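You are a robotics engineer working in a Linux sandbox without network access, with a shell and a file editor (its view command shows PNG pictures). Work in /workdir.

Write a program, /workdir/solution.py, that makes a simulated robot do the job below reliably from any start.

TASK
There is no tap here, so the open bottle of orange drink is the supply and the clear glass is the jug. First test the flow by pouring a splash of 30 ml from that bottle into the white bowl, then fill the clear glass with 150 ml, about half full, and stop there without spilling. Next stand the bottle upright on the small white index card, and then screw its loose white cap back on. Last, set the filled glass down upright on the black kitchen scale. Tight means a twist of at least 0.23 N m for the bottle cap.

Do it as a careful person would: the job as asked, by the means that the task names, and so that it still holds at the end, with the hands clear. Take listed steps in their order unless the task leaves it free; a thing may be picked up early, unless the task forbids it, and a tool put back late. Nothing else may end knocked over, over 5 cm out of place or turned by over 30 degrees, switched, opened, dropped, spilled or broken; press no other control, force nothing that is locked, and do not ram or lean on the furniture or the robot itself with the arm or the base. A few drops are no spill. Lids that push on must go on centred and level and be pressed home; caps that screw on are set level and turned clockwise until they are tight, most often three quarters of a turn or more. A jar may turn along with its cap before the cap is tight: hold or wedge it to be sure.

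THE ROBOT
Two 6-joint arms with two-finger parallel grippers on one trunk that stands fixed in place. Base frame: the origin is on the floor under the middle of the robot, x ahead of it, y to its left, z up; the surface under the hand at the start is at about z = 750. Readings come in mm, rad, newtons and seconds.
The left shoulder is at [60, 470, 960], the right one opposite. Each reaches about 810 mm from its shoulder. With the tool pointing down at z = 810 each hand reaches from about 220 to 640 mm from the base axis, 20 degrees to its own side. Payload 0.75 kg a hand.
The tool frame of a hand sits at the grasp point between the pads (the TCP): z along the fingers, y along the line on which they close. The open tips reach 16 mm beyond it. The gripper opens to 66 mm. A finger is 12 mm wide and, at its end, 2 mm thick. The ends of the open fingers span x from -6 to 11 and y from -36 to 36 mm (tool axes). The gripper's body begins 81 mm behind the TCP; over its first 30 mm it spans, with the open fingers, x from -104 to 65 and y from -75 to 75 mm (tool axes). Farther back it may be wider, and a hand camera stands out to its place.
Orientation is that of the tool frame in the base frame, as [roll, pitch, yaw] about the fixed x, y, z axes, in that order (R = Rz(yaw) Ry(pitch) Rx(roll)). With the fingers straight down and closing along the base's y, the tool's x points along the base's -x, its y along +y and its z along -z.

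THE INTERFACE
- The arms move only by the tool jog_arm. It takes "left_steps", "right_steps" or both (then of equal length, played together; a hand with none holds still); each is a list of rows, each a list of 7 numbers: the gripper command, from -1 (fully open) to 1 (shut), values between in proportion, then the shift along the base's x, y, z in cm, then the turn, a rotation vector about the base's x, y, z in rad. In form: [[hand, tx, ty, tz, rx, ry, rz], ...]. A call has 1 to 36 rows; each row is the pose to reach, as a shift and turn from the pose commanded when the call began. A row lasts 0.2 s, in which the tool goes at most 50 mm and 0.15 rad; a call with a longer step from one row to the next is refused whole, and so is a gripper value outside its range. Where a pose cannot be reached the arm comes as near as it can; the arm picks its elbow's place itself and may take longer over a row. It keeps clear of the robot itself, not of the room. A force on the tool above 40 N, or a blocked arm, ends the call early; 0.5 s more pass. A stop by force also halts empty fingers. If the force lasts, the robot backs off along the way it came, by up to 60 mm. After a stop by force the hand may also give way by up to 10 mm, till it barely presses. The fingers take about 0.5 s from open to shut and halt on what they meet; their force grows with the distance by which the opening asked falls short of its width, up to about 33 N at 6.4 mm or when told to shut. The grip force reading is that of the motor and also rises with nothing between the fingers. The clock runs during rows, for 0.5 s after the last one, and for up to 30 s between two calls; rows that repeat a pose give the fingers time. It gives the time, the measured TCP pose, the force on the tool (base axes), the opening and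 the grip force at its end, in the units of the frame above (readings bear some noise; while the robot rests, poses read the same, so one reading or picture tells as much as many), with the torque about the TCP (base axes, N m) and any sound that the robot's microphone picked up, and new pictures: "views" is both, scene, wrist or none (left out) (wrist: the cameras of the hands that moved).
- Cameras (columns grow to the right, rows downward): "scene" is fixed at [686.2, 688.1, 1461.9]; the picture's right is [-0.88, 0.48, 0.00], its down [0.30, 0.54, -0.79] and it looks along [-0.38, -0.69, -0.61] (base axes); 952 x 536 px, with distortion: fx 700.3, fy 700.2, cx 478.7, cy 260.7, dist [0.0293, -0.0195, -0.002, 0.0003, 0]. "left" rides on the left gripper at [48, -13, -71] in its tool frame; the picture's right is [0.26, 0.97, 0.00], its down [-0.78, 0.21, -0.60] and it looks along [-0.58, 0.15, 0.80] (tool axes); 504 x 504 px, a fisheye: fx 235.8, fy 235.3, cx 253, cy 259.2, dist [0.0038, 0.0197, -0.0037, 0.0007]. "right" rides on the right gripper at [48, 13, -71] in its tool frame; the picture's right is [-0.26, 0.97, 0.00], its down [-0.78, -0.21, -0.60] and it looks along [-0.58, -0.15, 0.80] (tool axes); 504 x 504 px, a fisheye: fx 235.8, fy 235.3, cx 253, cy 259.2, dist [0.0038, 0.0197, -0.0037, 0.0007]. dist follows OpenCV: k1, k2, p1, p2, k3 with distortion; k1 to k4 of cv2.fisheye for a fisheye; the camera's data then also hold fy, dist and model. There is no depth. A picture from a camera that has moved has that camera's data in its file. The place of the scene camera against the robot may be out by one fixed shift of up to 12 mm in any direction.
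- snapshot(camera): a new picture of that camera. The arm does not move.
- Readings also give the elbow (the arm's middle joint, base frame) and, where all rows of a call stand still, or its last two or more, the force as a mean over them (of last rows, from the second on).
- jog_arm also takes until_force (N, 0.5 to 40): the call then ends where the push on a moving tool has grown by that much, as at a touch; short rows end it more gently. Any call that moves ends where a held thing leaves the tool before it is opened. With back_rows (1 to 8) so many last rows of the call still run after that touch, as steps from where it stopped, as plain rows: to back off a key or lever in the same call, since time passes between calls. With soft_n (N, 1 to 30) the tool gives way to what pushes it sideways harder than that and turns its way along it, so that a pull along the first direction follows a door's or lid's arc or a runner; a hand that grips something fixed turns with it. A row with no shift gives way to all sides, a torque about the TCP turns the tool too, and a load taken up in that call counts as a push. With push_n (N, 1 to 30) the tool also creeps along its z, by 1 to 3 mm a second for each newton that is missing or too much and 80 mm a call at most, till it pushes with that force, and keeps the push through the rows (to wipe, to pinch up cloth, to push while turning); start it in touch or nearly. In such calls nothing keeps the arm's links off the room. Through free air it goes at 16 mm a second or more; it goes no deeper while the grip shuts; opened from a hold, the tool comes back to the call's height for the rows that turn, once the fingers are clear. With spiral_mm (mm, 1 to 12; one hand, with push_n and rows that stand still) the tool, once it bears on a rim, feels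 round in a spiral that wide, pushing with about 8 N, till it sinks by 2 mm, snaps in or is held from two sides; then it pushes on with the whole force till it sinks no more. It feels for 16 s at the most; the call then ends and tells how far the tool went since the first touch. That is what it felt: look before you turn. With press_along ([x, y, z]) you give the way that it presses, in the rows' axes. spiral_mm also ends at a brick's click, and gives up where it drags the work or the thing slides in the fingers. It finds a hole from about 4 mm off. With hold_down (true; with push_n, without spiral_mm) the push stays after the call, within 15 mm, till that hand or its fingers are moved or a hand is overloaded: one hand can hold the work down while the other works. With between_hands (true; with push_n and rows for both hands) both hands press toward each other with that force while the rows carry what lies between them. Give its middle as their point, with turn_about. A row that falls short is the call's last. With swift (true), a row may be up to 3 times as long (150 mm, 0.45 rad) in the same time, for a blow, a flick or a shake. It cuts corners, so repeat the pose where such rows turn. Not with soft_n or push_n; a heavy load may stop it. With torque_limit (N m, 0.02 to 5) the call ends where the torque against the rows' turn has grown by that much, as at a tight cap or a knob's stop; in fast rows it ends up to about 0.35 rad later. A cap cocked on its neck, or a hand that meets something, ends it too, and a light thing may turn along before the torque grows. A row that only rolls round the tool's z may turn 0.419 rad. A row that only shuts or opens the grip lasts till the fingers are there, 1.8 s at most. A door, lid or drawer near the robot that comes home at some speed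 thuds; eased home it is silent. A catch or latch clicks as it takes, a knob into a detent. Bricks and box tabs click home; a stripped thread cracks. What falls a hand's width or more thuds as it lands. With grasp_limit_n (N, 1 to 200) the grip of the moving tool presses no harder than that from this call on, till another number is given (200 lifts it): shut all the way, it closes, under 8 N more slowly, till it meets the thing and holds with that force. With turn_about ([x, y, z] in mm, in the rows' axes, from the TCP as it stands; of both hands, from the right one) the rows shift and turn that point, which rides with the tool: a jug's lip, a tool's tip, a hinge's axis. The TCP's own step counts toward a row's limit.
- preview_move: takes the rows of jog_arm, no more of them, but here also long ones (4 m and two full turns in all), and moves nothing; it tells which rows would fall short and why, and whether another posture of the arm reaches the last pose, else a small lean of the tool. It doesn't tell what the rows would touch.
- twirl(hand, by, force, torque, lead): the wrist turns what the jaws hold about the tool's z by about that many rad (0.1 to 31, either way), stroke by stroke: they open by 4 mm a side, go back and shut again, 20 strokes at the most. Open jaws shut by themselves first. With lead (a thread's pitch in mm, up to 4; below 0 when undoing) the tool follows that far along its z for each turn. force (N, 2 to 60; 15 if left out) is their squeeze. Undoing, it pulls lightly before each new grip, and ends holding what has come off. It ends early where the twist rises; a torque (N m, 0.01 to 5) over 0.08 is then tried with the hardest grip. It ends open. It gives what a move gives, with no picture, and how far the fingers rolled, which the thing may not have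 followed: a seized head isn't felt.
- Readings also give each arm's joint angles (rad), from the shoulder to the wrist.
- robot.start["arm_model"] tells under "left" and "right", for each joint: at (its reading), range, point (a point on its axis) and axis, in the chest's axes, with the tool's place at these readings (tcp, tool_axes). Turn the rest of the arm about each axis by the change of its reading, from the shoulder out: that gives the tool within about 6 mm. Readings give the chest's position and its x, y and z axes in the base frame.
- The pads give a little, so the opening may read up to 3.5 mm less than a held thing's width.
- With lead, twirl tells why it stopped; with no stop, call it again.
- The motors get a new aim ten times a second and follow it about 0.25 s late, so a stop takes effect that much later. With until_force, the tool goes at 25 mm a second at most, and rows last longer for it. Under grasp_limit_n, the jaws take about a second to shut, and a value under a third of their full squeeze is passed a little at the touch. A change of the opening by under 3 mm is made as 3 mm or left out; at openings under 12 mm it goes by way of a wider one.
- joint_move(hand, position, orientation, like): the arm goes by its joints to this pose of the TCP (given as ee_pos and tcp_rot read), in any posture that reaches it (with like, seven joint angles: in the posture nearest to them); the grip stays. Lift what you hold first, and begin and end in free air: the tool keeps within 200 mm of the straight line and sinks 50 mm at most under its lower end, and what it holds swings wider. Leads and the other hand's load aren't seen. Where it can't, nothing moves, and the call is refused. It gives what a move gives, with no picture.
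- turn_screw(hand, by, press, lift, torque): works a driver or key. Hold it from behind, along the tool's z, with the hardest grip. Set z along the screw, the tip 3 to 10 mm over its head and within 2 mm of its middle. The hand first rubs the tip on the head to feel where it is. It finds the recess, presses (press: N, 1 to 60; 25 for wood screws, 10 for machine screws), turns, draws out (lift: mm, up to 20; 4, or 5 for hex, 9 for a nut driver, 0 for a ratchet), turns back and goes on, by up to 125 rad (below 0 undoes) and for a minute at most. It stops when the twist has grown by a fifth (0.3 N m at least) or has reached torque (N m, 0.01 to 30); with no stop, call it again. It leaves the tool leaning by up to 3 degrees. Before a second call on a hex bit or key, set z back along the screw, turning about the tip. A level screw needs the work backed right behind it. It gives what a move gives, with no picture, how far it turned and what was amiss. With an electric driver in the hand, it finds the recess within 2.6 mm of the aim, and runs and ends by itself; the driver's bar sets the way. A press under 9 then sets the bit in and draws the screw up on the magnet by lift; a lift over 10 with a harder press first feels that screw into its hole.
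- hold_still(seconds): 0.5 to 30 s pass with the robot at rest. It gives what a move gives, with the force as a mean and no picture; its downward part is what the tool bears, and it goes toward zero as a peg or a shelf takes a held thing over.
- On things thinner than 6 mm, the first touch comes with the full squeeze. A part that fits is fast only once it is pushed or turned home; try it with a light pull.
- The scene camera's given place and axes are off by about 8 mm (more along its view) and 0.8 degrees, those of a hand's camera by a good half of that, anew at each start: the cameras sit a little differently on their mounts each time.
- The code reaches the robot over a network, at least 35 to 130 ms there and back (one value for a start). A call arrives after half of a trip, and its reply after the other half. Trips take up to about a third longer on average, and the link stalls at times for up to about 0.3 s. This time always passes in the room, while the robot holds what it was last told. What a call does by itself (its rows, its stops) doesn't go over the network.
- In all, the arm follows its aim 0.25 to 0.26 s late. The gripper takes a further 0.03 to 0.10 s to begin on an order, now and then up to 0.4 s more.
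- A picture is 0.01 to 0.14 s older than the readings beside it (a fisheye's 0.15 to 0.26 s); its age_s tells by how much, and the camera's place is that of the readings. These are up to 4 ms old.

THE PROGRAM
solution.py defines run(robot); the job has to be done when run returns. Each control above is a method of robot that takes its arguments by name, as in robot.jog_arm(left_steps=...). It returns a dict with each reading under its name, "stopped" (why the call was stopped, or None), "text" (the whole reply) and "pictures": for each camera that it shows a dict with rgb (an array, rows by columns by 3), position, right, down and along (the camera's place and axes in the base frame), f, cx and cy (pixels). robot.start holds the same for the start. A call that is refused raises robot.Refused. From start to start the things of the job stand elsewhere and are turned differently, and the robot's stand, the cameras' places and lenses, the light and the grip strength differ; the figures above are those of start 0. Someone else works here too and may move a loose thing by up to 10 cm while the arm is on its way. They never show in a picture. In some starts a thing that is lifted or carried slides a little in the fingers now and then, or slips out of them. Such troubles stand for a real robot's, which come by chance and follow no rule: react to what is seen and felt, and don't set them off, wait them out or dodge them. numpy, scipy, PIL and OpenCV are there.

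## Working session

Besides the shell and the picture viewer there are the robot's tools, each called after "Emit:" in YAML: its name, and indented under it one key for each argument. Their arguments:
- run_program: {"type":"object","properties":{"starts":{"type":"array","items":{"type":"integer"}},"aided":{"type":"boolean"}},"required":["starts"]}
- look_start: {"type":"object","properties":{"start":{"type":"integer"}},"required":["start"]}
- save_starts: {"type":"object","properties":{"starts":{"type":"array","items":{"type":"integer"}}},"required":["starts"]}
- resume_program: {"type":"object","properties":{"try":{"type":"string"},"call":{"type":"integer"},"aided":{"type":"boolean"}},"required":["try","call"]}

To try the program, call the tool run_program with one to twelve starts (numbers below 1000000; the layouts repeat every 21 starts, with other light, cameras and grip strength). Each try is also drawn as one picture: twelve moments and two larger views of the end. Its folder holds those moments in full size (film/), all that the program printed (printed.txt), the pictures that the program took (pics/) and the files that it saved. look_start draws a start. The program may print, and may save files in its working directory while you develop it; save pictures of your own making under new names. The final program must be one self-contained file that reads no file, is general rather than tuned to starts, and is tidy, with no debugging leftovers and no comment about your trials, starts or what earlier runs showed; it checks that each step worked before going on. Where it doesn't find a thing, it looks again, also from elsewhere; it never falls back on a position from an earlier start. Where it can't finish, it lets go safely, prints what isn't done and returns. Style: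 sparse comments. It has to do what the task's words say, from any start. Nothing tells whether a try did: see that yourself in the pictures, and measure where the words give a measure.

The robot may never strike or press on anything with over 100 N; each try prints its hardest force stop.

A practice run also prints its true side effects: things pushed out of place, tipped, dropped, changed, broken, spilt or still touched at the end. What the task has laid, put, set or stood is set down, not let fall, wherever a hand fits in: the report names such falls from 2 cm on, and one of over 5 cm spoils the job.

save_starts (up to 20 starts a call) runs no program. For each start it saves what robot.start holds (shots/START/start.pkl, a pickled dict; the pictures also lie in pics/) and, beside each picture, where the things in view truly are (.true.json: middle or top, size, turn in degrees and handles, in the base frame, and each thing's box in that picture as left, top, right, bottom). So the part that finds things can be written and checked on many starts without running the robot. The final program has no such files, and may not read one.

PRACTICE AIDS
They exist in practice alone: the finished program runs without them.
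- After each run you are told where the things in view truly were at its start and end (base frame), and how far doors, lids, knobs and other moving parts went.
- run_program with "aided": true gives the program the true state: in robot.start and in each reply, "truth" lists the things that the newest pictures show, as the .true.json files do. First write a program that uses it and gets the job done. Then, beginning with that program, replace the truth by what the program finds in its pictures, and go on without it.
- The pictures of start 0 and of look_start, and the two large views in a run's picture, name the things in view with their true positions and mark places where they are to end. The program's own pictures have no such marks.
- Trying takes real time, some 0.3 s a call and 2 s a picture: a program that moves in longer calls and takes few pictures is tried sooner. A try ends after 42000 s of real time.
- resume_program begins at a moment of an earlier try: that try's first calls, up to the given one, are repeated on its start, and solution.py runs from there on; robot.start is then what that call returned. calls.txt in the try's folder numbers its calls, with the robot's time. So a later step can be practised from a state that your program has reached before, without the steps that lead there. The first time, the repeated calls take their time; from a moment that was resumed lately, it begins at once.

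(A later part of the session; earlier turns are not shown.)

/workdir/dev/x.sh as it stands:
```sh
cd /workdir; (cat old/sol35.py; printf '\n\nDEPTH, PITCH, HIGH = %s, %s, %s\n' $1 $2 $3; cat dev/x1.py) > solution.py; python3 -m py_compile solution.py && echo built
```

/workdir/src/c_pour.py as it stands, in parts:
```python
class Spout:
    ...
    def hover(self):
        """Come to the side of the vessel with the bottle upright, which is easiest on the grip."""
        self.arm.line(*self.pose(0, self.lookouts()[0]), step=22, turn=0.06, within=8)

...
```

Emit:
run_program:
  starts: [8,64,109,117,120]
  aided: true

```text
start 8: the program ran to its end; ended at 71 s after 37 calls; force stops 0; side effects: none; picture: runs/036_start8/film.png
truly, at the start (base frame, mm): sports drink bottle middle [499.0, -95.0, 852.0], turned 1.0 degrees; cereal bowl middle [391.0, 320.0, 784.0], turned -108.0 degrees; tumbler middle [497.0, 17.0, 796.0], turned 162.0 degrees; index card middle [480.0, -200.0, 751.0], turned -90.0 degrees; kitchen scale middle [333.0, 32.0, 759.0], turned -4.0 degrees; bottle cap middle [380.0, -140.0, 757.0], turned -90.0 degrees; kitchen scale tare button middle [382.0, -58.0, 769.0], slid to -0.0 (shut 0.0, open 2.0); shaker lid middle [627.0, 235.0, 831.0], turned -52.0 degrees; pepper dial middle [626.0, 236.0, 830.0], turned to 90.0 degrees (shut 0.0, open 90.0); paracord middle [580.0, 153.0, 753.0]; shaker lid middle [656.0, 198.0, 831.0], turned -70.0 degrees; salt dial middle [657.0, 198.0, 830.0], turned to 0.0 degrees (shut 0.0, open 90.0); pepper shaker middle [627.0, 235.0, 791.0], turned -52.0 degrees; salt shaker middle [656.0, 198.0, 791.0], turned -70.0 degrees
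truly, at the end (base frame, mm): sports drink bottle middle [373.0, 436.0, 855.0], turned 22.0 degrees; cereal bowl middle [391.0, 320.0, 784.0], turned -108.0 degrees; tumbler middle [497.0, 17.0, 796.0], turned 162.0 degrees; index card middle [480.0, -200.0, 751.0], turned -90.0 degrees; kitchen scale middle [333.0, 32.0, 759.0], turned -4.0 degrees; shaker lid middle [627.0, 235.0, 831.0], turned -52.0 degrees; pepper dial middle [626.0, 236.0, 830.0], turned to 90.0 degrees (shut 0.0, open 90.0); pepper shaker middle [627.0, 235.0, 791.0], turned -52.0 degrees; paracord offcut middle [521.0, -456.0, 752.0]; shaker lid middle [656.0, 198.0, 831.0], turned -70.0 degrees; paracord middle [580.0, 153.0, 753.0]; salt dial middle [657.0, 198.0, 830.0], turned to 0.0 degrees (shut 0.0, open 90.0); salt shaker middle [656.0, 198.0, 791.0], turned -70.0 degrees; paracord middle [603.0, -315.0, 753.0]; candle lid middle [750.0, -400.0, 791.0], turned -90.0 degrees; black plunger middle [574.0, -672.0, 756.0], slid to -0.0 (shut 0.0, open 4.0)
truly, parts that move: kitchen scale tare button slides from 0 (shut) to 2 (open) mm: -0 at the start, -0 to -0 on the way, -0 at the end; pepper dial turns from 0 (shut) to 90 (open) degrees: 90 at the start, 90 to 90 on the way, 90 at the end; salt dial turns from 0 (shut) to 90 (open) degrees: 0 at the start, 0 to 0 on the way, 0 at the end; black plunger slides from 0 (shut) to 4 (open) mm: -0 at the start, -0 to -0 on the way, -0 at the end; left sunglasses arm turns from 0 (shut) to 82 (open) degrees: -0 at the start, -0 to -0 on the way, -0 at the end; right sunglasses arm turns from 0 (shut) to 90 (open) degrees: 0 at the start, 0 to 0 on the way, 0 at the end; gas lever slides from 0 (shut) to 3 (open) mm: -0 at the start, -0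 to -0 on the way, -0 at the end; spark wheel turns from 0 (shut) to 360 (open) degrees: 0 at the start, 0 to 0 on the way, 0 at the end

start 64: the program ran to its end; ended at 76 s after 41 calls; force stops 0; side effects: orange drink tipped; orange drink is still touched; picture: runs/036_start64/film.png
truly, at the start (base frame, mm): sports drink bottle middle [504.0, -92.0, 852.0], turned 81.0 degrees; cereal bowl middle [391.0, 302.0, 784.0], turned -125.0 degrees; tumbler middle [512.0, 10.0, 796.0], turned -7.0 degrees; index card middle [480.0, -200.0, 751.0], turned -90.0 degrees; kitchen scale middle [332.0, 57.0, 759.0], turned -7.0 degrees; bottle cap middle [380.0, -140.0, 757.0], turned -90.0 degrees; kitchen scale tare button middle [377.0, -35.0, 769.0], slid to -0.0 (shut 0.0, open 2.0); paracord middle [603.0, -315.0, 753.0]
truly, at the end (base frame, mm): sports drink bottle middle [353.0, 439.0, 938.0], turned 124.0 degrees; cereal bowl middle [391.0, 302.0, 784.0], turned -125.0 degrees; tumbler middle [512.0, 10.0, 796.0], turned -7.0 degrees; index card middle [480.0, -200.0, 751.0], turned -90.0 degrees; kitchen scale middle [332.0, 57.0, 759.0], turned -7.0 degrees; paracord offcut middle [516.0, 526.0, 752.0]; shaker lid middle [627.0, 235.0, 831.0], turned -52.0 degrees; pepper dial middle [626.0, 236.0, 830.0], turned to 90.0 degrees (shut 0.0, open 90.0); pepper shaker middle [627.0, 235.0, 791.0], turned -52.0 degrees; paracord offcut middle [521.0, -456.0, 752.0]; shaker lid middle [656.0, 198.0, 831.0], turned -70.0 degrees; salt dial middle [657.0, 198.0, 830.0], turned to 0.0 degrees (shut 0.0, open 90.0); paracord middle [580.0, 153.0, 753.0]; salt shaker middle [656.0, 198.0, 791.0], turned -70.0 degrees; paracord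 middle [603.0, -315.0, 753.0]; candle lid middle [750.0, -400.0, 791.0], turned -90.0 degrees
truly, parts that move: kitchen scale tare button slides from 0 (shut) to 2 (open) mm: -0 at the start, -0 to -0 on the way, -0 at the end; pepper dial turns from 0 (shut) to 90 (open) degrees: 90 at the start, 90 to 90 on the way, 90 at the end; salt dial turns from 0 (shut) to 90 (open) degrees: 0 at the start, 0 to 0 on the way, 0 at the end; left sunglasses arm turns from 0 (shut) to 82 (open) degrees: -0 at the start, -0 to -0 on the way, -0 at the end; right sunglasses arm turns from 0 (shut) to 90 (open) degrees: 0 at the start, 0 to 0 on the way, 0 at the end

start 109: the program ran to its end; ended at 63 s after 35 calls; force stops 2, the hardest at 40 N; side effects: none; picture: runs/036_start109/film.png
truly, at the start (base frame, mm): sports drink bottle middle [561.0, -68.0, 852.0], turned 3.0 degrees; cereal bowl middle [474.0, 212.0, 784.0], turned -2.0 degrees; tumbler middle [552.0, 79.0, 796.0], turned -87.0 degrees; index card middle [545.0, -216.0, 751.0], turned 93.0 degrees; kitchen scale middle [365.0, 20.0, 759.0], turned -90.0 degrees; bottle cap middle [430.0, -140.0, 757.0], turned -90.0 degrees; kitchen scale tare button middle [279.0, -35.0, 769.0], slid to -0.0 (shut 0.0, open 2.0)
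truly, at the end (base frame, mm): sports drink bottle middle [462.0, 420.0, 852.0], turned 24.0 degrees; cereal bowl middle [474.0, 212.0, 784.0], turned -2.0 degrees; tumbler middle [552.0, 79.0, 796.0], turned -87.0 degrees; index card middle [545.0, -216.0, 751.0], turned 93.0 degrees; kitchen scale middle [365.0, 20.0, 759.0], turned -90.0 degrees; shaker lid middle [677.0, 235.0, 831.0], turned -52.0 degrees; pepper dial middle [676.0, 236.0, 830.0], turned to 90.0 degrees (shut 0.0, open 90.0); pepper shaker middle [677.0, 235.0, 791.0], turned -52.0 degrees; shaker lid middle [706.0, 198.0, 831.0], turned -70.0 degrees; salt dial middle [707.0, 198.0, 830.0], turned to 0.0 degrees (shut 0.0, open 90.0); paracord offcut middle [566.0, 526.0, 752.0]; paracord middle [630.0, 153.0, 753.0]; salt shaker middle [706.0, 198.0, 791.0], turned -70.0 degrees; paracord offcut middle [571.0, -456.0, 752.0]; paracord middle [653.0, -315.0, 753.0]; kitchen scale tare button middle [279.0, -35.0, 769.0], slid to -0.0 (shut 0.0, open 2.0)
truly, parts that move: kitchen scale tare button slides from 0 (shut) to 2 (open) mm: -0 at the start, -0 to -0 on the way, -0 at the end; pepper dial turns from 0 (shut) to 90 (open) degrees: 90 at the start, 90 to 90 on the way, 90 at the end; salt dial turns from 0 (shut) to 90 (open) degrees: 0 at the start, 0 to 0 on the way, 0 at the end; left sunglasses arm turns from 0 (shut) to 82 (open) degrees: -0 at the start, -0 to -0 on the way, -0 at the end; right sunglasses arm turns from 0 (shut) to 90 (open) degrees: 0 at the start, 0 to 0 on the way, 0 at the end; spark wheel turns from 0 (shut) to 360 (open) degrees: 0 at the start, 0 to 0 on the way, 0 at the end

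start 117: the program ran to its end; ended at 43 s after 24 calls; force stops 0; side effects: none; picture: runs/036_start117/film.png
truly, at the start (base frame, mm): sports drink bottle middle [481.0, -28.0, 852.0], turned -91.0 degrees; cereal bowl middle [338.0, 252.0, 784.0], turned 100.0 degrees; tumbler middle [490.0, 94.0, 796.0], turned 102.0 degrees; index card middle [476.0, -255.0, 751.0], turned -44.0 degrees; kitchen scale middle [337.0, 27.0, 759.0], turned 0.0 degrees; kitchen scale tare button middle [392.0, -59.0, 769.0], slid to -0.0 (shut 0.0, open 2.0); bottle cap middle [380.0, -140.0, 757.0], turned -90.0 degrees; shaker lid middle [627.0, 235.0, 831.0], turned -52.0 degrees; pepper dial middle [626.0, 236.0, 830.0], turned to 90.0 degrees (shut 0.0, open 90.0); paracord middle [580.0, 153.0, 753.0]; shaker lid middle [656.0, 198.0, 831.0], turned -70.0 degrees; salt dial middle [657.0, 198.0, 830.0], turned to 0.0 degrees (shut 0.0, open 90.0); pepper shaker middle [627.0, 235.0, 791.0], turned -52.0 degrees; salt shaker middle [656.0, 198.0, 791.0], turned -70.0 degrees
truly, at the end (base frame, mm): sports drink bottle middle [296.0, 404.0, 852.0], turned -70.0 degrees; cereal bowl middle [338.0, 252.0, 784.0], turned 100.0 degrees; tumbler middle [490.0, 94.0, 796.0], turned 102.0 degrees; index card middle [476.0, -255.0, 751.0], turned -44.0 degrees; kitchen scale middle [337.0, 27.0, 759.0], turned 0.0 degrees; paracord offcut middle [521.0, -456.0, 752.0]; shaker lid middle [627.0, 235.0, 831.0], turned -52.0 degrees; pepper dial middle [626.0, 236.0, 830.0], turned to 90.0 degrees (shut 0.0, open 90.0); paracord middle [603.0, -315.0, 753.0]; paracord offcut middle [516.0, 526.0, 752.0]; pepper shaker middle [627.0, 235.0, 791.0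], turned -52.0 degrees; candle lid middle [750.0, -400.0, 791.0], turned -90.0 degrees; shaker lid middle [656.0, 198.0, 831.0], turned -70.0 degrees; salt dial middle [657.0, 198.0, 830.0], turned to 0.0 degrees (shut 0.0, open 90.0); paracord middle [580.0, 153.0, 753.0]; cord lock middle [585.0, -669.0, 756.0], turned -75.0 degrees
truly, parts that move: kitchen scale tare button slides from 0 (shut) to 2 (open) mm: -0 at the start, -0 to -0 on the way, -0 at the end; pepper dial turns from 0 (shut) to 90 (open) degrees: 90 at the start, 90 to 90 on the way, 90 at the end; salt dial turns from 0 (shut) to 90 (open) degrees: 0 at the start, 0 to 0 on the way, 0 at the end; left sunglasses arm turns from 0 (shut) to 82 (open) degrees: -0 at the start, -0 to -0 on the way, -0 at the end; right sunglasses arm turns from 0 (shut) to 90 (open) degrees: 0 at the start, 0 to 0 on the way, 0 at the end

start 120: the program ran to its end; ended at 61 s after 36 calls; force stops 0; side effects: orange drink tipped; orange drink is still touched; picture: runs/036_start120/film.png
truly, at the start (base frame, mm): sports drink bottle middle [510.0, 10.0, 852.0], turned -90.0 degrees; cereal bowl middle [416.0, 350.0, 784.0], turned 176.0 degrees; tumbler middle [506.0, 189.0, 796.0], turned 76.0 degrees; index card middle [480.0, -100.0, 751.0], turned -90.0 degrees; kitchen scale middle [315.0, 120.0, 759.0], turned -90.0 degrees; black plunger middle [574.0, -572.0, 756.0], slid to -0.0 (shut 0.0, open 4.0); cord lock middle [585.0, -569.0, 756.0], turned -75.0 degrees; kitchen scale tare button middle [229.0, 65.0, 769.0], slid to -0.0 (shut 0.0, open 2.0); bottle cap middle [380.0, -40.0, 757.0], turned -90.0 degrees
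truly, at the end (base frame, mm): sports drink bottle middle [349.0, 485.0, 938.0], turned -43.0 degrees; cereal bowl middle [416.0, 350.0, 784.0], turned 176.0 degrees; tumbler middle [506.0, 189.0, 796.0], turned 76.0 degrees; index card middle [480.0, -100.0, 751.0], turned -90.0 degrees; kitchen scale middle [315.0, 120.0, 759.0], turned -90.0 degrees; shaker lid middle [627.0, 335.0, 831.0], turned -52.0 degrees; pepper dial middle [626.0, 336.0, 830.0], turned to 90.0 degrees (shut 0.0, open 90.0); pepper shaker middle [627.0, 335.0, 791.0], turned -52.0 degrees; shaker lid middle [656.0, 298.0, 831.0], turned -70.0 degrees; paracord middle [580.0, 253.0, 753.0]; salt dial middle [657.0, 298.0, 830.0], turned to 0.0 degrees (shut 0.0, open 90.0); paracord offcut middle [516.0, 626.0, 752.0]; salt shaker middle [656.0, 298.0, 791.0], turned -70.0 degrees; paracord offcut middle [521.0, -356.0, 752.0]; black plunger middle [574.0, -572.0, 756.0], slid to -0.0 (shut 0.0, open 4.0); cord lock middle [585.0, -569.0, 756.0], turned -75.0 degrees
truly, parts that move: black plunger slides from 0 (shut) to 4 (open) mm: -0 at the start, -0 to -0 on the way, -0 at the end; kitchen scale tare button slides from 0 (shut) to 2 (open) mm: -0 at the start, -0 to -0 on the way, -0 at the end; pepper dial turns from 0 (shut) to 90 (open) degrees: 90 at the start, 90 to 90 on the way, 90 at the end; salt dial turns from 0 (shut) to 90 (open) degrees: 0 at the start, 0 to 0 on the way, 0 at the end; left sunglasses arm turns from 0 (shut) to 82 (open) degrees: -0 at the start, -0 to -0 on the way, -0 at the end; right sunglasses arm turns from 0 (shut) to 90 (open) degrees: 0 at the start, 0 to 0 on the way, 0 at the end
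```

```bash
cd /workdir; cp old/sol35.py solution.py; for d in runs/036_*; do echo "# $d"; cat $d/log.txt; done
```

```text
# runs/036_start109
grip 35.1 21.7 [-4.7  0.9  8.2]
held 35.0 N 22.0 [-2.7  1.   5.9] [56.6 -0.  -9.2] true tilt 5
39/34-0.2 48/37-0.2 54/43-0.2 LOST 62
# runs/036_start117
grip 35.3 32.3 [-2.9  0.2  9.8]
held 34.6 N 30.2 [-13.9   0.3   9.3] [57.2  0.  -4. ] true tilt 3
LOST 40
# runs/036_start120
grip 34.9 33.4 [-3.   0.4  8.3]
held 34.6 N 33.5 [-6.5  0.6  7.4] [57.2  0.  -3.5] true tilt 2
38/40+0.0 48/50+0.0 54/55+0.0 59/61+0.0 66/67+0.0 a0.03/67+0.0 a0.06/66+0.0 a0.09/66+0.0 a0.12/67+0.0 a0.15/66+0.0 a0.18/67+0.0 a0.21/66+0.0 a0.24/67+0.0 a0.27/66+0.0 HELD
# runs/036_start64
grip 35.2 26.8 [-3.6  0.5  8.1]
held 34.6 N 25.1 [-8.1  0.6  8.5] [57.1  0.  -4.3] true tilt 3
37/36+0.0 48/46+0.0 54/52+0.0 59/57+0.0 66/64+0.0 a0.03/64+0.0 a0.06/64+0.0 a0.09/64+0.0 a0.12/63+0.0 a0.15/63+0.0 a0.18/63+0.0 a0.21/63+0.0 a0.24/62+0.0 a0.27/63+0.0 HELD
# runs/036_start8
grip 35.6 22.1 [-2.7  0.7 10.3]
held 35.6 N 22.1 [-3.3  1.  11.4] [57.2  0.  -3. ] true tilt 1
38/37+0.0 48/47+0.0 54/53+0.4 60/59+0.4 66/65+0.4 a0.03/64+0.4 a0.06/64+0.4 a0.09/63+0.4 a0.12/63+0.7 LOST 66
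```

```bash
cd /workdir
sh dev/x.sh 3.5 0.06 7; cat dev/sub.py; cat dev/u0.py; ls dev/f*.py; cat dev/fakepour.py | head -40
```

```text
built
def sub(f,a,b):
    p='/workdir/src/'+f; s=open(p).read(); assert s.count(a)==1,(f,a,s.count(a)); open(p,'w').write(s.replace(a,b))
exec(open('/workdir/dev/off.py').read())
import os
MOUNT={'left':(np.array([48,-13,-71.]),np.array([[.26,.97,0],[-.78,.21,-.6],[-.58,.15,.8]]).T),'right':(np.array([48,13,-71.]),np.array([[-.26,.97,0],[-.78,-.21,-.6],[-.58,-.15,.8]]).T)}
def pics(run): return sorted(glob.glob(f'/workdir/runs/{run}/pics/*.json'),key=lambda p:int(os.path.basename(p).split('_')[0]))
def uview(p,opening=66):
    d=json.load(open(p)); d['rgb']=cv2.imread(p[:-4]+'png')[:,:,::-1].copy(); h=p.split('_')[-1][:-5]
    A=np.array([d['right'],d['down'],d['along']]).T; c=np.array(d['position']); m,M=MOUNT[h]
    R=Rotation.from_matrix(A@np.linalg.inv(M)).as_matrix(); tcp=c-R@m
    e=Eye.__new__(Eye); e.arm=type('A',(),dict(opening=opening))(); hidden=[]
    for side in (-1,1):
        top,inner=e.finger(side,np.linspace(80,0,9),np.linspace(0,95,9)); hidden.append(tcp+np.vstack([top,inner,[-10,150*side,-80]])@R.T)
    v=View(d,c,A,tcp,hidden); v.R=R; v.name=os.path.basename(p)[:-5]; return v
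def load(p):
    d=json.load(open(p)); d['rgb']=cv2.imread(p[:-4]+'png')[:,:,::-1].copy(); return d
def ueye(run,h):
    """an Eye in the tool frame, calibrated as the program would"""
    e=Eye.__new__(Eye); e.arm=type('A',(),dict(opening=66,p=np.zeros(3),R=np.eye(3)))(); m,M=MOUNT[h]; M=Rotation.from_matrix(M).as_matrix()
    P=[p for p in pics(run) if h in p]; e.place,e.axes=m,M; e.given=m,M; e.backlit=[load(P[0])['rgb']]
    for p in P[1:4]: e.view(load(p))
    return e
dev/f1.py
dev/f10.py
dev/f11.py
dev/f12.py
dev/f13.py
dev/f2.py
dev/f3.py
dev/f4.py
dev/f5.py
dev/f6.py
dev/f7.py
dev/f8.py
dev/f9.py
dev/fake.py
dev/fakepour.py
dev/fitk.py
# first-order flow model for the stand-in
FV.tcp=property(lambda s:np.zeros(3)); FV.centre=np.zeros(3)
def _flow(s,dt):
    if not hasattr(s,'ml'): s.ml=dict(bowl=0.,glass=0.); s.hist=[(0,dict(s.ml))]
    th=np.degrees(np.arccos(np.clip(s.ax['bottle'][2],-1,1)))
    for _ in range(10):
        ex=(th-ONSET)*21-sum(s.ml.values()); k='bowl' if span(s.top['bottle'],s.top['bowl'])<60 else 'glass'
        s.ml[k]+=max(ex,0)/3.5*dt/10
    s.clock=getattr(s,'clock',0)+dt; s.hist.append((s.clock,dict(s.ml)))
_jog=Fake.jog_arm
def _j(s,**a):
    _flow(s,.3); s.t+=.3; key=[k for k in a if 'steps' in k][0]; r=None
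    if key=='left_steps' and s.ax['bottle'][2]<.5:
        p0,R0=s.cmd['left']
        for row in a[key]: s.cmd['left']=p0,R0; _jog(s,left_steps=[row]); s.t-=.5; _flow(s,.2)
        s.t+=.5; _flow(s,.5); return s.rep()
    return _jog(s,**a)
Fake.jog_arm=_j; ONSET=float(os.environ.get('ONSET',79))
def _seen(k):
    _flow(F,.17); F.t+=.17
    return [m for t,m in F.hist if t<=F.clock-.3][-1][k]+np.random.randn()*.4
BowlGauge.__call__=lambda s:_seen('bowl'); GlassGauge.__call__=lambda s:max(_seen('glass'),40)
_go=go
def go(r):
    _go(r)
    if hasattr(F,'ml'): print([round(v) for v in F.ml.values()],'wet s',round(sum(b[0]-a[0] for a,b in zip(F.hist,F.hist[1:]) if a[1]!=b[1])),end=' ')
GlassGauge.fit=lambda s,view:FV().find(GLASS)
```

Emit:
run_program:
  starts: [8,109]
  aided: true

```text
start 8: the program ran to its end; ended at 79 s after 43 calls; force stops 0; side effects: orange drink tipped; orange drink is still touched; picture: runs/037_start8/film.png
truly, at the start (base frame, mm): sports drink bottle middle [499.0, -95.0, 852.0], turned 1.0 degrees; cereal bowl middle [391.0, 320.0, 784.0], turned -108.0 degrees; tumbler middle [497.0, 17.0, 796.0], turned 162.0 degrees; index card middle [480.0, -200.0, 751.0], turned -90.0 degrees; kitchen scale middle [333.0, 32.0, 759.0], turned -4.0 degrees; bottle cap middle [380.0, -140.0, 757.0], turned -90.0 degrees; kitchen scale tare button middle [382.0, -58.0, 769.0], slid to -0.0 (shut 0.0, open 2.0); shaker lid middle [627.0, 235.0, 831.0], turned -52.0 degrees; pepper dial middle [626.0, 236.0, 830.0], turned to 90.0 degrees (shut 0.0, open 90.0); paracord middle [580.0, 153.0, 753.0]; shaker lid middle [656.0, 198.0, 831.0], turned -70.0 degrees; salt dial middle [657.0, 198.0, 830.0], turned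 to 0.0 degrees (shut 0.0, open 90.0); pepper shaker middle [627.0, 235.0, 791.0], turned -52.0 degrees; salt shaker middle [656.0, 198.0, 791.0], turned -70.0 degrees
truly, at the end (base frame, mm): sports drink bottle middle [342.0, 455.0, 937.0], turned 20.0 degrees; cereal bowl middle [391.0, 320.0, 784.0], turned -108.0 degrees; tumbler middle [497.0, 17.0, 796.0], turned 162.0 degrees; index card middle [480.0, -200.0, 751.0], turned -90.0 degrees; kitchen scale middle [333.0, 32.0, 759.0], turned -4.0 degrees; shaker lid middle [627.0, 235.0, 831.0], turned -52.0 degrees; pepper dial middle [626.0, 236.0, 830.0], turned to 90.0 degrees (shut 0.0, open 90.0); pepper shaker middle [627.0, 235.0, 791.0], turned -52.0 degrees; paracord offcut middle [521.0, -456.0, 752.0]; shaker lid middle [656.0, 198.0, 831.0], turned -70.0 degrees; salt dial middle [657.0, 198.0, 830.0], turned to 0.0 degrees (shut 0.0, open 90.0); paracord middle [580.0, 153.0, 753.0]; salt shaker middle [656.0, 198.0, 791.0], turned -70.0 degrees; paracord middle [603.0, -315.0, 753.0]; candle lid middle [750.0, -400.0, 791.0], turned -90.0 degrees; black plunger middle [574.0, -672.0, 756.0], slid to -0.0 (shut 0.0, open 4.0)
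truly, parts that move: kitchen scale tare button slides from 0 (shut) to 2 (open) mm: -0 at the start, -0 to -0 on the way, -0 at the end; pepper dial turns from 0 (shut) to 90 (open) degrees: 90 at the start, 90 to 90 on the way, 90 at the end; salt dial turns from 0 (shut) to 90 (open) degrees: 0 at the start, 0 to 0 on the way, 0 at the end; black plunger slides from 0 (shut) to 4 (open) mm: -0 at the start, -0 to -0 on the way, -0 at the end; left sunglasses arm turns from 0 (shut) to 82 (open) degrees: -0 at the start, -0 to -0 on the way, -0 at the end; right sunglasses arm turns from 0 (shut) to 90 (open) degrees: 0 at the start, 0 to 0 on the way, 0 at the end; gas lever slides from 0 (shut) to 3 (open) mm: -0 at the start, -0 to -0 on the way, -0 at the end; spark wheel turns from 0 (shut) to 360 (open) degrees: 0 at the start, 0 to 0 on the way, 0 at the end

start 109: the program ran to its end; ended at 67 s after 38 calls; force stops 2, the hardest at 40 N; side effects: none; picture: runs/037_start109/film.png
truly, at the start (base frame, mm): sports drink bottle middle [561.0, -68.0, 852.0], turned 3.0 degrees; cereal bowl middle [474.0, 212.0, 784.0], turned -2.0 degrees; tumbler middle [552.0, 79.0, 796.0], turned -87.0 degrees; index card middle [545.0, -216.0, 751.0], turned 93.0 degrees; kitchen scale middle [365.0, 20.0, 759.0], turned -90.0 degrees; bottle cap middle [430.0, -140.0, 757.0], turned -90.0 degrees; kitchen scale tare button middle [279.0, -35.0, 769.0], slid to -0.0 (shut 0.0, open 2.0)
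truly, at the end (base frame, mm): sports drink bottle middle [430.0, 428.0, 852.0], turned 40.0 degrees; cereal bowl middle [474.0, 212.0, 784.0], turned -2.0 degrees; tumbler middle [552.0, 79.0, 796.0], turned -87.0 degrees; index card middle [545.0, -216.0, 751.0], turned 93.0 degrees; kitchen scale middle [365.0, 20.0, 759.0], turned -90.0 degrees; shaker lid middle [677.0, 235.0, 831.0], turned -52.0 degrees; pepper dial middle [676.0, 236.0, 830.0], turned to 90.0 degrees (shut 0.0, open 90.0); pepper shaker middle [677.0, 235.0, 791.0], turned -52.0 degrees; shaker lid middle [706.0, 198.0, 831.0], turned -70.0 degrees; paracord offcut middle [566.0, 526.0, 752.0]; salt dial middle [707.0, 198.0, 830.0], turned to 0.0 degrees (shut 0.0, open 90.0); paracord middle [630.0, 153.0, 753.0]; salt shaker middle [706.0, 198.0, 791.0], turned -70.0 degrees; paracord offcut middle [571.0, -456.0, 752.0]; paracord middle [653.0, -315.0, 753.0]; kitchen scale tare button middle [279.0, -35.0, 769.0], slid to -0.0 (shut 0.0, open 2.0)
truly, parts that move: kitchen scale tare button slides from 0 (shut) to 2 (open) mm: -0 at the start, -0 to -0 on the way, -0 at the end; pepper dial turns from 0 (shut) to 90 (open) degrees: 90 at the start, 90 to 90 on the way, 90 at the end; salt dial turns from 0 (shut) to 90 (open) degrees: 0 at the start, 0 to 0 on the way, 0 at the end; left sunglasses arm turns from 0 (shut) to 82 (open) degrees: -0 at the start, -0 to -0 on the way, -0 at the end; right sunglasses arm turns from 0 (shut) to 90 (open) degrees: 0 at the start, 0 to 0 on the way, 0 at the end; spark wheel turns from 0 (shut) to 360 (open) degrees: 0 at the start, 0 to 0 on the way, 0 at the end
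```

```bash
cd /workdir; cp old/sol35.py solution.py; for d in runs/037_*; do echo "# $d"; cat $d/log.txt; done
```

```text
# runs/037_start109
grip 35.5 22.2 [-3.1  0.5  1.9]
held 32.7 N 21.4 [-6.5  0.4  2.1] [56.6 -0.  -9. ] true tilt 5
39/33+0.2 48/43+0.2 54/48+0.2 60/55+0.2 66/60+0.2 a0.03/60+0.4 LOST 68
# runs/037_start8
grip 37.8 21.7 [-0.8  0.3  2.5]
held 33.5 N 21.8 [-6.5  0.6  3.9] [57.1 -0.  -4.1] true tilt 2
38/37+0.0 48/47+0.0 54/53+0.0 60/58+0.0 65/64+0.0 a0.03/64+0.0 a0.06/64+0.0 a0.09/64+0.0 a0.12/63+0.0 a0.15/64+0.0 a0.18/64+0.0 a0.21/64+0.0 a0.24/64+0.0 a0.27/64+0.0 HELD
```

```bash
cd /workdir; sh dev/x.sh 7 0.4 7
```

```text
built
```

Emit:
run_program:
  starts: [8,109]
  aided: true

```text
start 8: the program ran to its end; ended at 75 s after 42 calls; force stops 0; side effects: orange drink tipped; orange drink is still touched; picture: runs/038_start8/film.png
truly, at the start (base frame, mm): sports drink bottle middle [499.0, -95.0, 852.0], turned 1.0 degrees; cereal bowl middle [391.0, 320.0, 784.0], turned -108.0 degrees; tumbler middle [497.0, 17.0, 796.0], turned 162.0 degrees; index card middle [480.0, -200.0, 751.0], turned -90.0 degrees; kitchen scale middle [333.0, 32.0, 759.0], turned -4.0 degrees; bottle cap middle [380.0, -140.0, 757.0], turned -90.0 degrees; kitchen scale tare button middle [382.0, -58.0, 769.0], slid to -0.0 (shut 0.0, open 2.0); shaker lid middle [627.0, 235.0, 831.0], turned -52.0 degrees; pepper dial middle [626.0, 236.0, 830.0], turned to 90.0 degrees (shut 0.0, open 90.0); paracord middle [580.0, 153.0, 753.0]; shaker lid middle [656.0, 198.0, 831.0], turned -70.0 degrees; salt dial middle [657.0, 198.0, 830.0], turned to 0.0 degrees (shut 0.0, open 90.0); pepper shaker middle [627.0, 235.0, 791.0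], turned -52.0 degrees; salt shaker middle [656.0, 198.0, 791.0], turned -70.0 degrees
truly, at the end (base frame, mm): sports drink bottle middle [346.0, 462.0, 929.0], turned 20.0 degrees; cereal bowl middle [391.0, 320.0, 784.0], turned -108.0 degrees; tumbler middle [497.0, 17.0, 796.0], turned 162.0 degrees; index card middle [480.0, -200.0, 751.0], turned -90.0 degrees; kitchen scale middle [333.0, 32.0, 759.0], turned -4.0 degrees; pepper dial middle [626.0, 236.0, 830.0], turned to 90.0 degrees (shut 0.0, open 90.0); shaker lid middle [627.0, 235.0, 831.0], turned -52.0 degrees; paracord offcut middle [521.0, -456.0, 752.0]; pepper shaker middle [627.0, 235.0, 791.0], turned -52.0 degrees; shaker lid middle [656.0, 198.0, 831.0], turned -70.0 degrees; salt dial middle [657.0, 198.0, 830.0], turned to 0.0 degrees (shut 0.0, open 90.0); paracord middle [603.0, -315.0, 753.0]; paracord middle [580.0, 153.0, 753.0]; salt shaker middle [656.0, 198.0, 791.0], turned -70.0 degrees; candle lid middle [750.0, -400.0, 791.0], turned -90.0 degrees; black plunger middle [574.0, -672.0, 756.0], slid to -0.0 (shut 0.0, open 4.0)
truly, parts that move: kitchen scale tare button slides from 0 (shut) to 2 (open) mm: -0 at the start, -0 to -0 on the way, -0 at the end; pepper dial turns from 0 (shut) to 90 (open) degrees: 90 at the start, 90 to 90 on the way, 90 at the end; salt dial turns from 0 (shut) to 90 (open) degrees: 0 at the start, 0 to 0 on the way, 0 at the end; black plunger slides from 0 (shut) to 4 (open) mm: -0 at the start, -0 to -0 on the way, -0 at the end; left sunglasses arm turns from 0 (shut) to 82 (open) degrees: -0 at the start, -0 to -0 on the way, -0 at the end; right sunglasses arm turns from 0 (shut) to 90 (open) degrees: 0 at the start, 0 to 0 on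 the way, 0 at the end; gas lever slides from 0 (shut) to 3 (open) mm: -0 at the start, -0 to -0 on the way, -0 at the end; spark wheel turns from 0 (shut) to 360 (open) degrees: 0 at the start, 0 to 0 on the way, 0 at the end

start 109: the program ran to its end; ended at 45 s after 30 calls; force stops 6, the hardest at 40 N; side effects: orange drink is still touched; picture: runs/038_start109/film.png
truly, at the start (base frame, mm): sports drink bottle middle [561.0, -68.0, 852.0], turned 3.0 degrees; cereal bowl middle [474.0, 212.0, 784.0], turned -2.0 degrees; tumbler middle [552.0, 79.0, 796.0], turned -87.0 degrees; index card middle [545.0, -216.0, 751.0], turned 93.0 degrees; kitchen scale middle [365.0, 20.0, 759.0], turned -90.0 degrees; bottle cap middle [430.0, -140.0, 757.0], turned -90.0 degrees; kitchen scale tare button middle [279.0, -35.0, 769.0], slid to -0.0 (shut 0.0, open 2.0)
truly, at the end (base frame, mm): sports drink bottle middle [496.0, -4.0, 869.0], turned 41.0 degrees; cereal bowl middle [474.0, 212.0, 784.0], turned -2.0 degrees; tumbler middle [552.0, 79.0, 796.0], turned -87.0 degrees; index card middle [545.0, -216.0, 751.0], turned 93.0 degrees; kitchen scale middle [365.0, 20.0, 759.0], turned -90.0 degrees; bottle cap middle [430.0, -140.0, 757.0], turned -90.0 degrees; kitchen scale tare button middle [279.0, -35.0, 769.0], slid to -0.0 (shut 0.0, open 2.0); paracord middle [630.0, 153.0, 753.0]; left sunglasses arm middle [746.0, 26.0, 773.0], turned to -0.0 degrees (shut 0.0, open 82.0); shaker lid middle [706.0, 198.0, 831.0], turned -70.0 degrees; salt dial middle [707.0, 198.0, 830.0], turned to 0.0 degrees (shut 0.0, open 90.0); shaker lid middle [677.0, 235.0, 831.0], turned -52.0 degrees; pepper dial middle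 [676.0, 236.0, 830.0], turned to 90.0 degrees (shut 0.0, open 90.0); right sunglasses arm middle [761.0, -94.0, 773.0], turned to 0.0 degrees (shut 0.0, open 90.0); salt shaker middle [706.0, 198.0, 791.0], turned -70.0 degrees; pepper shaker middle [677.0, 235.0, 791.0], turned -52.0 degrees
truly, parts that move: kitchen scale tare button slides from 0 (shut) to 2 (open) mm: -0 at the start, -0 to -0 on the way, -0 at the end; pepper dial turns from 0 (shut) to 90 (open) degrees: 90 at the start, 90 to 90 on the way, 90 at the end; salt dial turns from 0 (shut) to 90 (open) degrees: 0 at the start, 0 to 0 on the way, 0 at the end; left sunglasses arm turns from 0 (shut) to 82 (open) degrees: -0 at the start, -0 to -0 on the way, -0 at the end; right sunglasses arm turns from 0 (shut) to 90 (open) degrees: 0 at the start, 0 to 0 on the way, 0 at the end; spark wheel turns from 0 (shut) to 360 (open) degrees: 0 at the start, 0 to 0 on the way, 0 at the end
```

```bash
cd /workdir; for d in runs/038_*; do echo "# $d"; cat $d/log.txt; done; sh dev/x.sh 6 0.06 6
```

```text
# runs/038_start109
grip 35.9 22.1 [-1.7  0.1 10.3]
ERR Trouble('the left arm cannot raise the load')
# runs/038_start8
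grip 35.3 21.8 [-3.2  0.4  9. ]
held 35.3 N 21.3 [-3.   0.3  8.9] [ 52.7   0.  -22.4] true tilt 1
38/35+0.0 48/44+0.0 54/49+0.0 60/55+0.0 66/60+0.0 a0.03/60+0.3 a0.06/60+0.3 a0.09/60+0.3 a0.12/60+0.3 a0.15/59+0.3 a0.18/59+0.3 a0.21/59+0.7 a0.24/59+0.7 a0.27/58+0.7 HELD
built
```

Emit:
run_program:
  starts: [8,109]
  aided: true

```text
start 8: the program ran to its end; ended at 66 s after 34 calls; force stops 0; side effects: none; picture: runs/039_start8/film.png
truly, at the start (base frame, mm): sports drink bottle middle [499.0, -95.0, 852.0], turned 1.0 degrees; cereal bowl middle [391.0, 320.0, 784.0], turned -108.0 degrees; tumbler middle [497.0, 17.0, 796.0], turned 162.0 degrees; index card middle [480.0, -200.0, 751.0], turned -90.0 degrees; kitchen scale middle [333.0, 32.0, 759.0], turned -4.0 degrees; bottle cap middle [380.0, -140.0, 757.0], turned -90.0 degrees; kitchen scale tare button middle [382.0, -58.0, 769.0], slid to -0.0 (shut 0.0, open 2.0); shaker lid middle [627.0, 235.0, 831.0], turned -52.0 degrees; pepper dial middle [626.0, 236.0, 830.0], turned to 90.0 degrees (shut 0.0, open 90.0); paracord middle [580.0, 153.0, 753.0]; shaker lid middle [656.0, 198.0, 831.0], turned -70.0 degrees; salt dial middle [657.0, 198.0, 830.0], turned to 0.0 degrees (shut 0.0, open 90.0); pepper shaker middle [627.0, 235.0, 791.0], turned -52.0 degrees; salt shaker middle [656.0, 198.0, 791.0], turned -70.0 degrees
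truly, at the end (base frame, mm): sports drink bottle middle [364.0, 472.0, 852.0], turned 38.0 degrees; cereal bowl middle [391.0, 320.0, 784.0], turned -108.0 degrees; tumbler middle [497.0, 17.0, 796.0], turned 162.0 degrees; index card middle [480.0, -200.0, 751.0], turned -90.0 degrees; kitchen scale middle [333.0, 32.0, 759.0], turned -4.0 degrees; shaker lid middle [627.0, 235.0, 831.0], turned -52.0 degrees; pepper dial middle [626.0, 236.0, 830.0], turned to 90.0 degrees (shut 0.0, open 90.0); paracord offcut middle [521.0, -456.0, 752.0]; pepper shaker middle [627.0, 235.0, 791.0], turned -52.0 degrees; shaker lid middle [656.0, 198.0, 831.0], turned -70.0 degrees; salt dial middle [657.0, 198.0, 830.0], turned to 0.0 degrees (shut 0.0, open 90.0); paracord middle [580.0, 153.0, 753.0]; paracord middle [603.0, -315.0, 753.0]; salt shaker middle [656.0, 198.0, 791.0], turned -70.0 degrees; candle lid middle [750.0, -400.0, 791.0], turned -90.0 degrees; black plunger middle [574.0, -672.0, 756.0], slid to -0.0 (shut 0.0, open 4.0)
truly, parts that move: kitchen scale tare button slides from 0 (shut) to 2 (open) mm: -0 at the start, -0 to -0 on the way, -0 at the end; pepper dial turns from 0 (shut) to 90 (open) degrees: 90 at the start, 90 to 90 on the way, 90 at the end; salt dial turns from 0 (shut) to 90 (open) degrees: 0 at the start, 0 to 0 on the way, 0 at the end; black plunger slides from 0 (shut) to 4 (open) mm: -0 at the start, -0 to -0 on the way, -0 at the end; left sunglasses arm turns from 0 (shut) to 82 (open) degrees: -0 at the start, -0 to -0 on the way, -0 at the end; right sunglasses arm turns from 0 (shut) to 90 (open) degrees: 0 at the start, 0 to 0 on the way, 0 at the end; gas lever slides from 0 (shut) to 3 (open) mm: -0 at the start, -0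 to -0 on the way, -0 at the end; spark wheel turns from 0 (shut) to 360 (open) degrees: 0 at the start, 0 to 0 on the way, 0 at the end

start 109: the program ran to its end; ended at 65 s after 37 calls; force stops 2, the hardest at 40 N; side effects: orange drink tipped; spilled 391 ml or g; something was spilt; picture: runs/039_start109/film.png
truly, at the start (base frame, mm): sports drink bottle middle [561.0, -68.0, 852.0], turned 3.0 degrees; cereal bowl middle [474.0, 212.0, 784.0], turned -2.0 degrees; tumbler middle [552.0, 79.0, 796.0], turned -87.0 degrees; index card middle [545.0, -216.0, 751.0], turned 93.0 degrees; kitchen scale middle [365.0, 20.0, 759.0], turned -90.0 degrees; bottle cap middle [430.0, -140.0, 757.0], turned -90.0 degrees; kitchen scale tare button middle [279.0, -35.0, 769.0], slid to -0.0 (shut 0.0, open 2.0)
truly, at the end (base frame, mm): sports drink bottle middle [326.0, 339.0, 785.0], turned 161.0 degrees; cereal bowl middle [475.0, 210.0, 784.0], turned -1.0 degrees; tumbler middle [552.0, 79.0, 796.0], turned -87.0 degrees; index card middle [545.0, -216.0, 751.0], turned 93.0 degrees; kitchen scale middle [365.0, 20.0, 759.0], turned -90.0 degrees; shaker lid middle [677.0, 235.0, 831.0], turned -52.0 degrees; pepper dial middle [676.0, 236.0, 830.0], turned to 90.0 degrees (shut 0.0, open 90.0); pepper shaker middle [677.0, 235.0, 791.0], turned -52.0 degrees; shaker lid middle [706.0, 198.0, 831.0], turned -70.0 degrees; salt dial middle [707.0, 198.0, 830.0], turned to 0.0 degrees (shut 0.0, open 90.0); paracord offcut middle [566.0, 526.0, 752.0]; paracord middle [630.0, 153.0, 753.0]; salt shaker middle [706.0, 198.0, 791.0], turned -70.0 degrees; paracord offcut middle [571.0, -456.0, 752.0]; paracord middle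 [653.0, -315.0, 753.0]; kitchen scale tare button middle [279.0, -35.0, 769.0], slid to -0.0 (shut 0.0, open 2.0)
truly, parts that move: kitchen scale tare button slides from 0 (shut) to 2 (open) mm: -0 at the start, -0 to -0 on the way, -0 at the end; pepper dial turns from 0 (shut) to 90 (open) degrees: 90 at the start, 90 to 90 on the way, 90 at the end; salt dial turns from 0 (shut) to 90 (open) degrees: 0 at the start, 0 to 0 on the way, 0 at the end; left sunglasses arm turns from 0 (shut) to 82 (open) degrees: -0 at the start, -0 to -0 on the way, -0 at the end; right sunglasses arm turns from 0 (shut) to 90 (open) degrees: 0 at the start, 0 to 0 on the way, 0 at the end; spark wheel turns from 0 (shut) to 360 (open) degrees: 0 at the start, 0 to 0 on the way, 0 at the end
```

```bash
cd /workdir; cp old/sol35.py solution.py; for d in runs/039_*; do echo "# $d"; cat $d/log.txt; done
```

```text
# runs/039_start109
grip 34.4 21.6 [-4.3  0.6  3.7]
held 33.1 N 21.8 [-5.7  0.5  3.2] [56.6 -0.  -9. ] true tilt 5
39/33+0.0 48/42+0.0 54/48+0.1 60/54+0.1 66/60+0.1 LOST 68
# runs/039_start8
grip 37.2 19.7 [-2.1  0.4  5.5]
held 33.5 N 21.6 [-7.2  0.5  5.8] [57.1 -0.  -4.8] true tilt 2
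38/37+0.0 48/47+0.0 54/52+0.0 59/54+0.6 LOST 67
```

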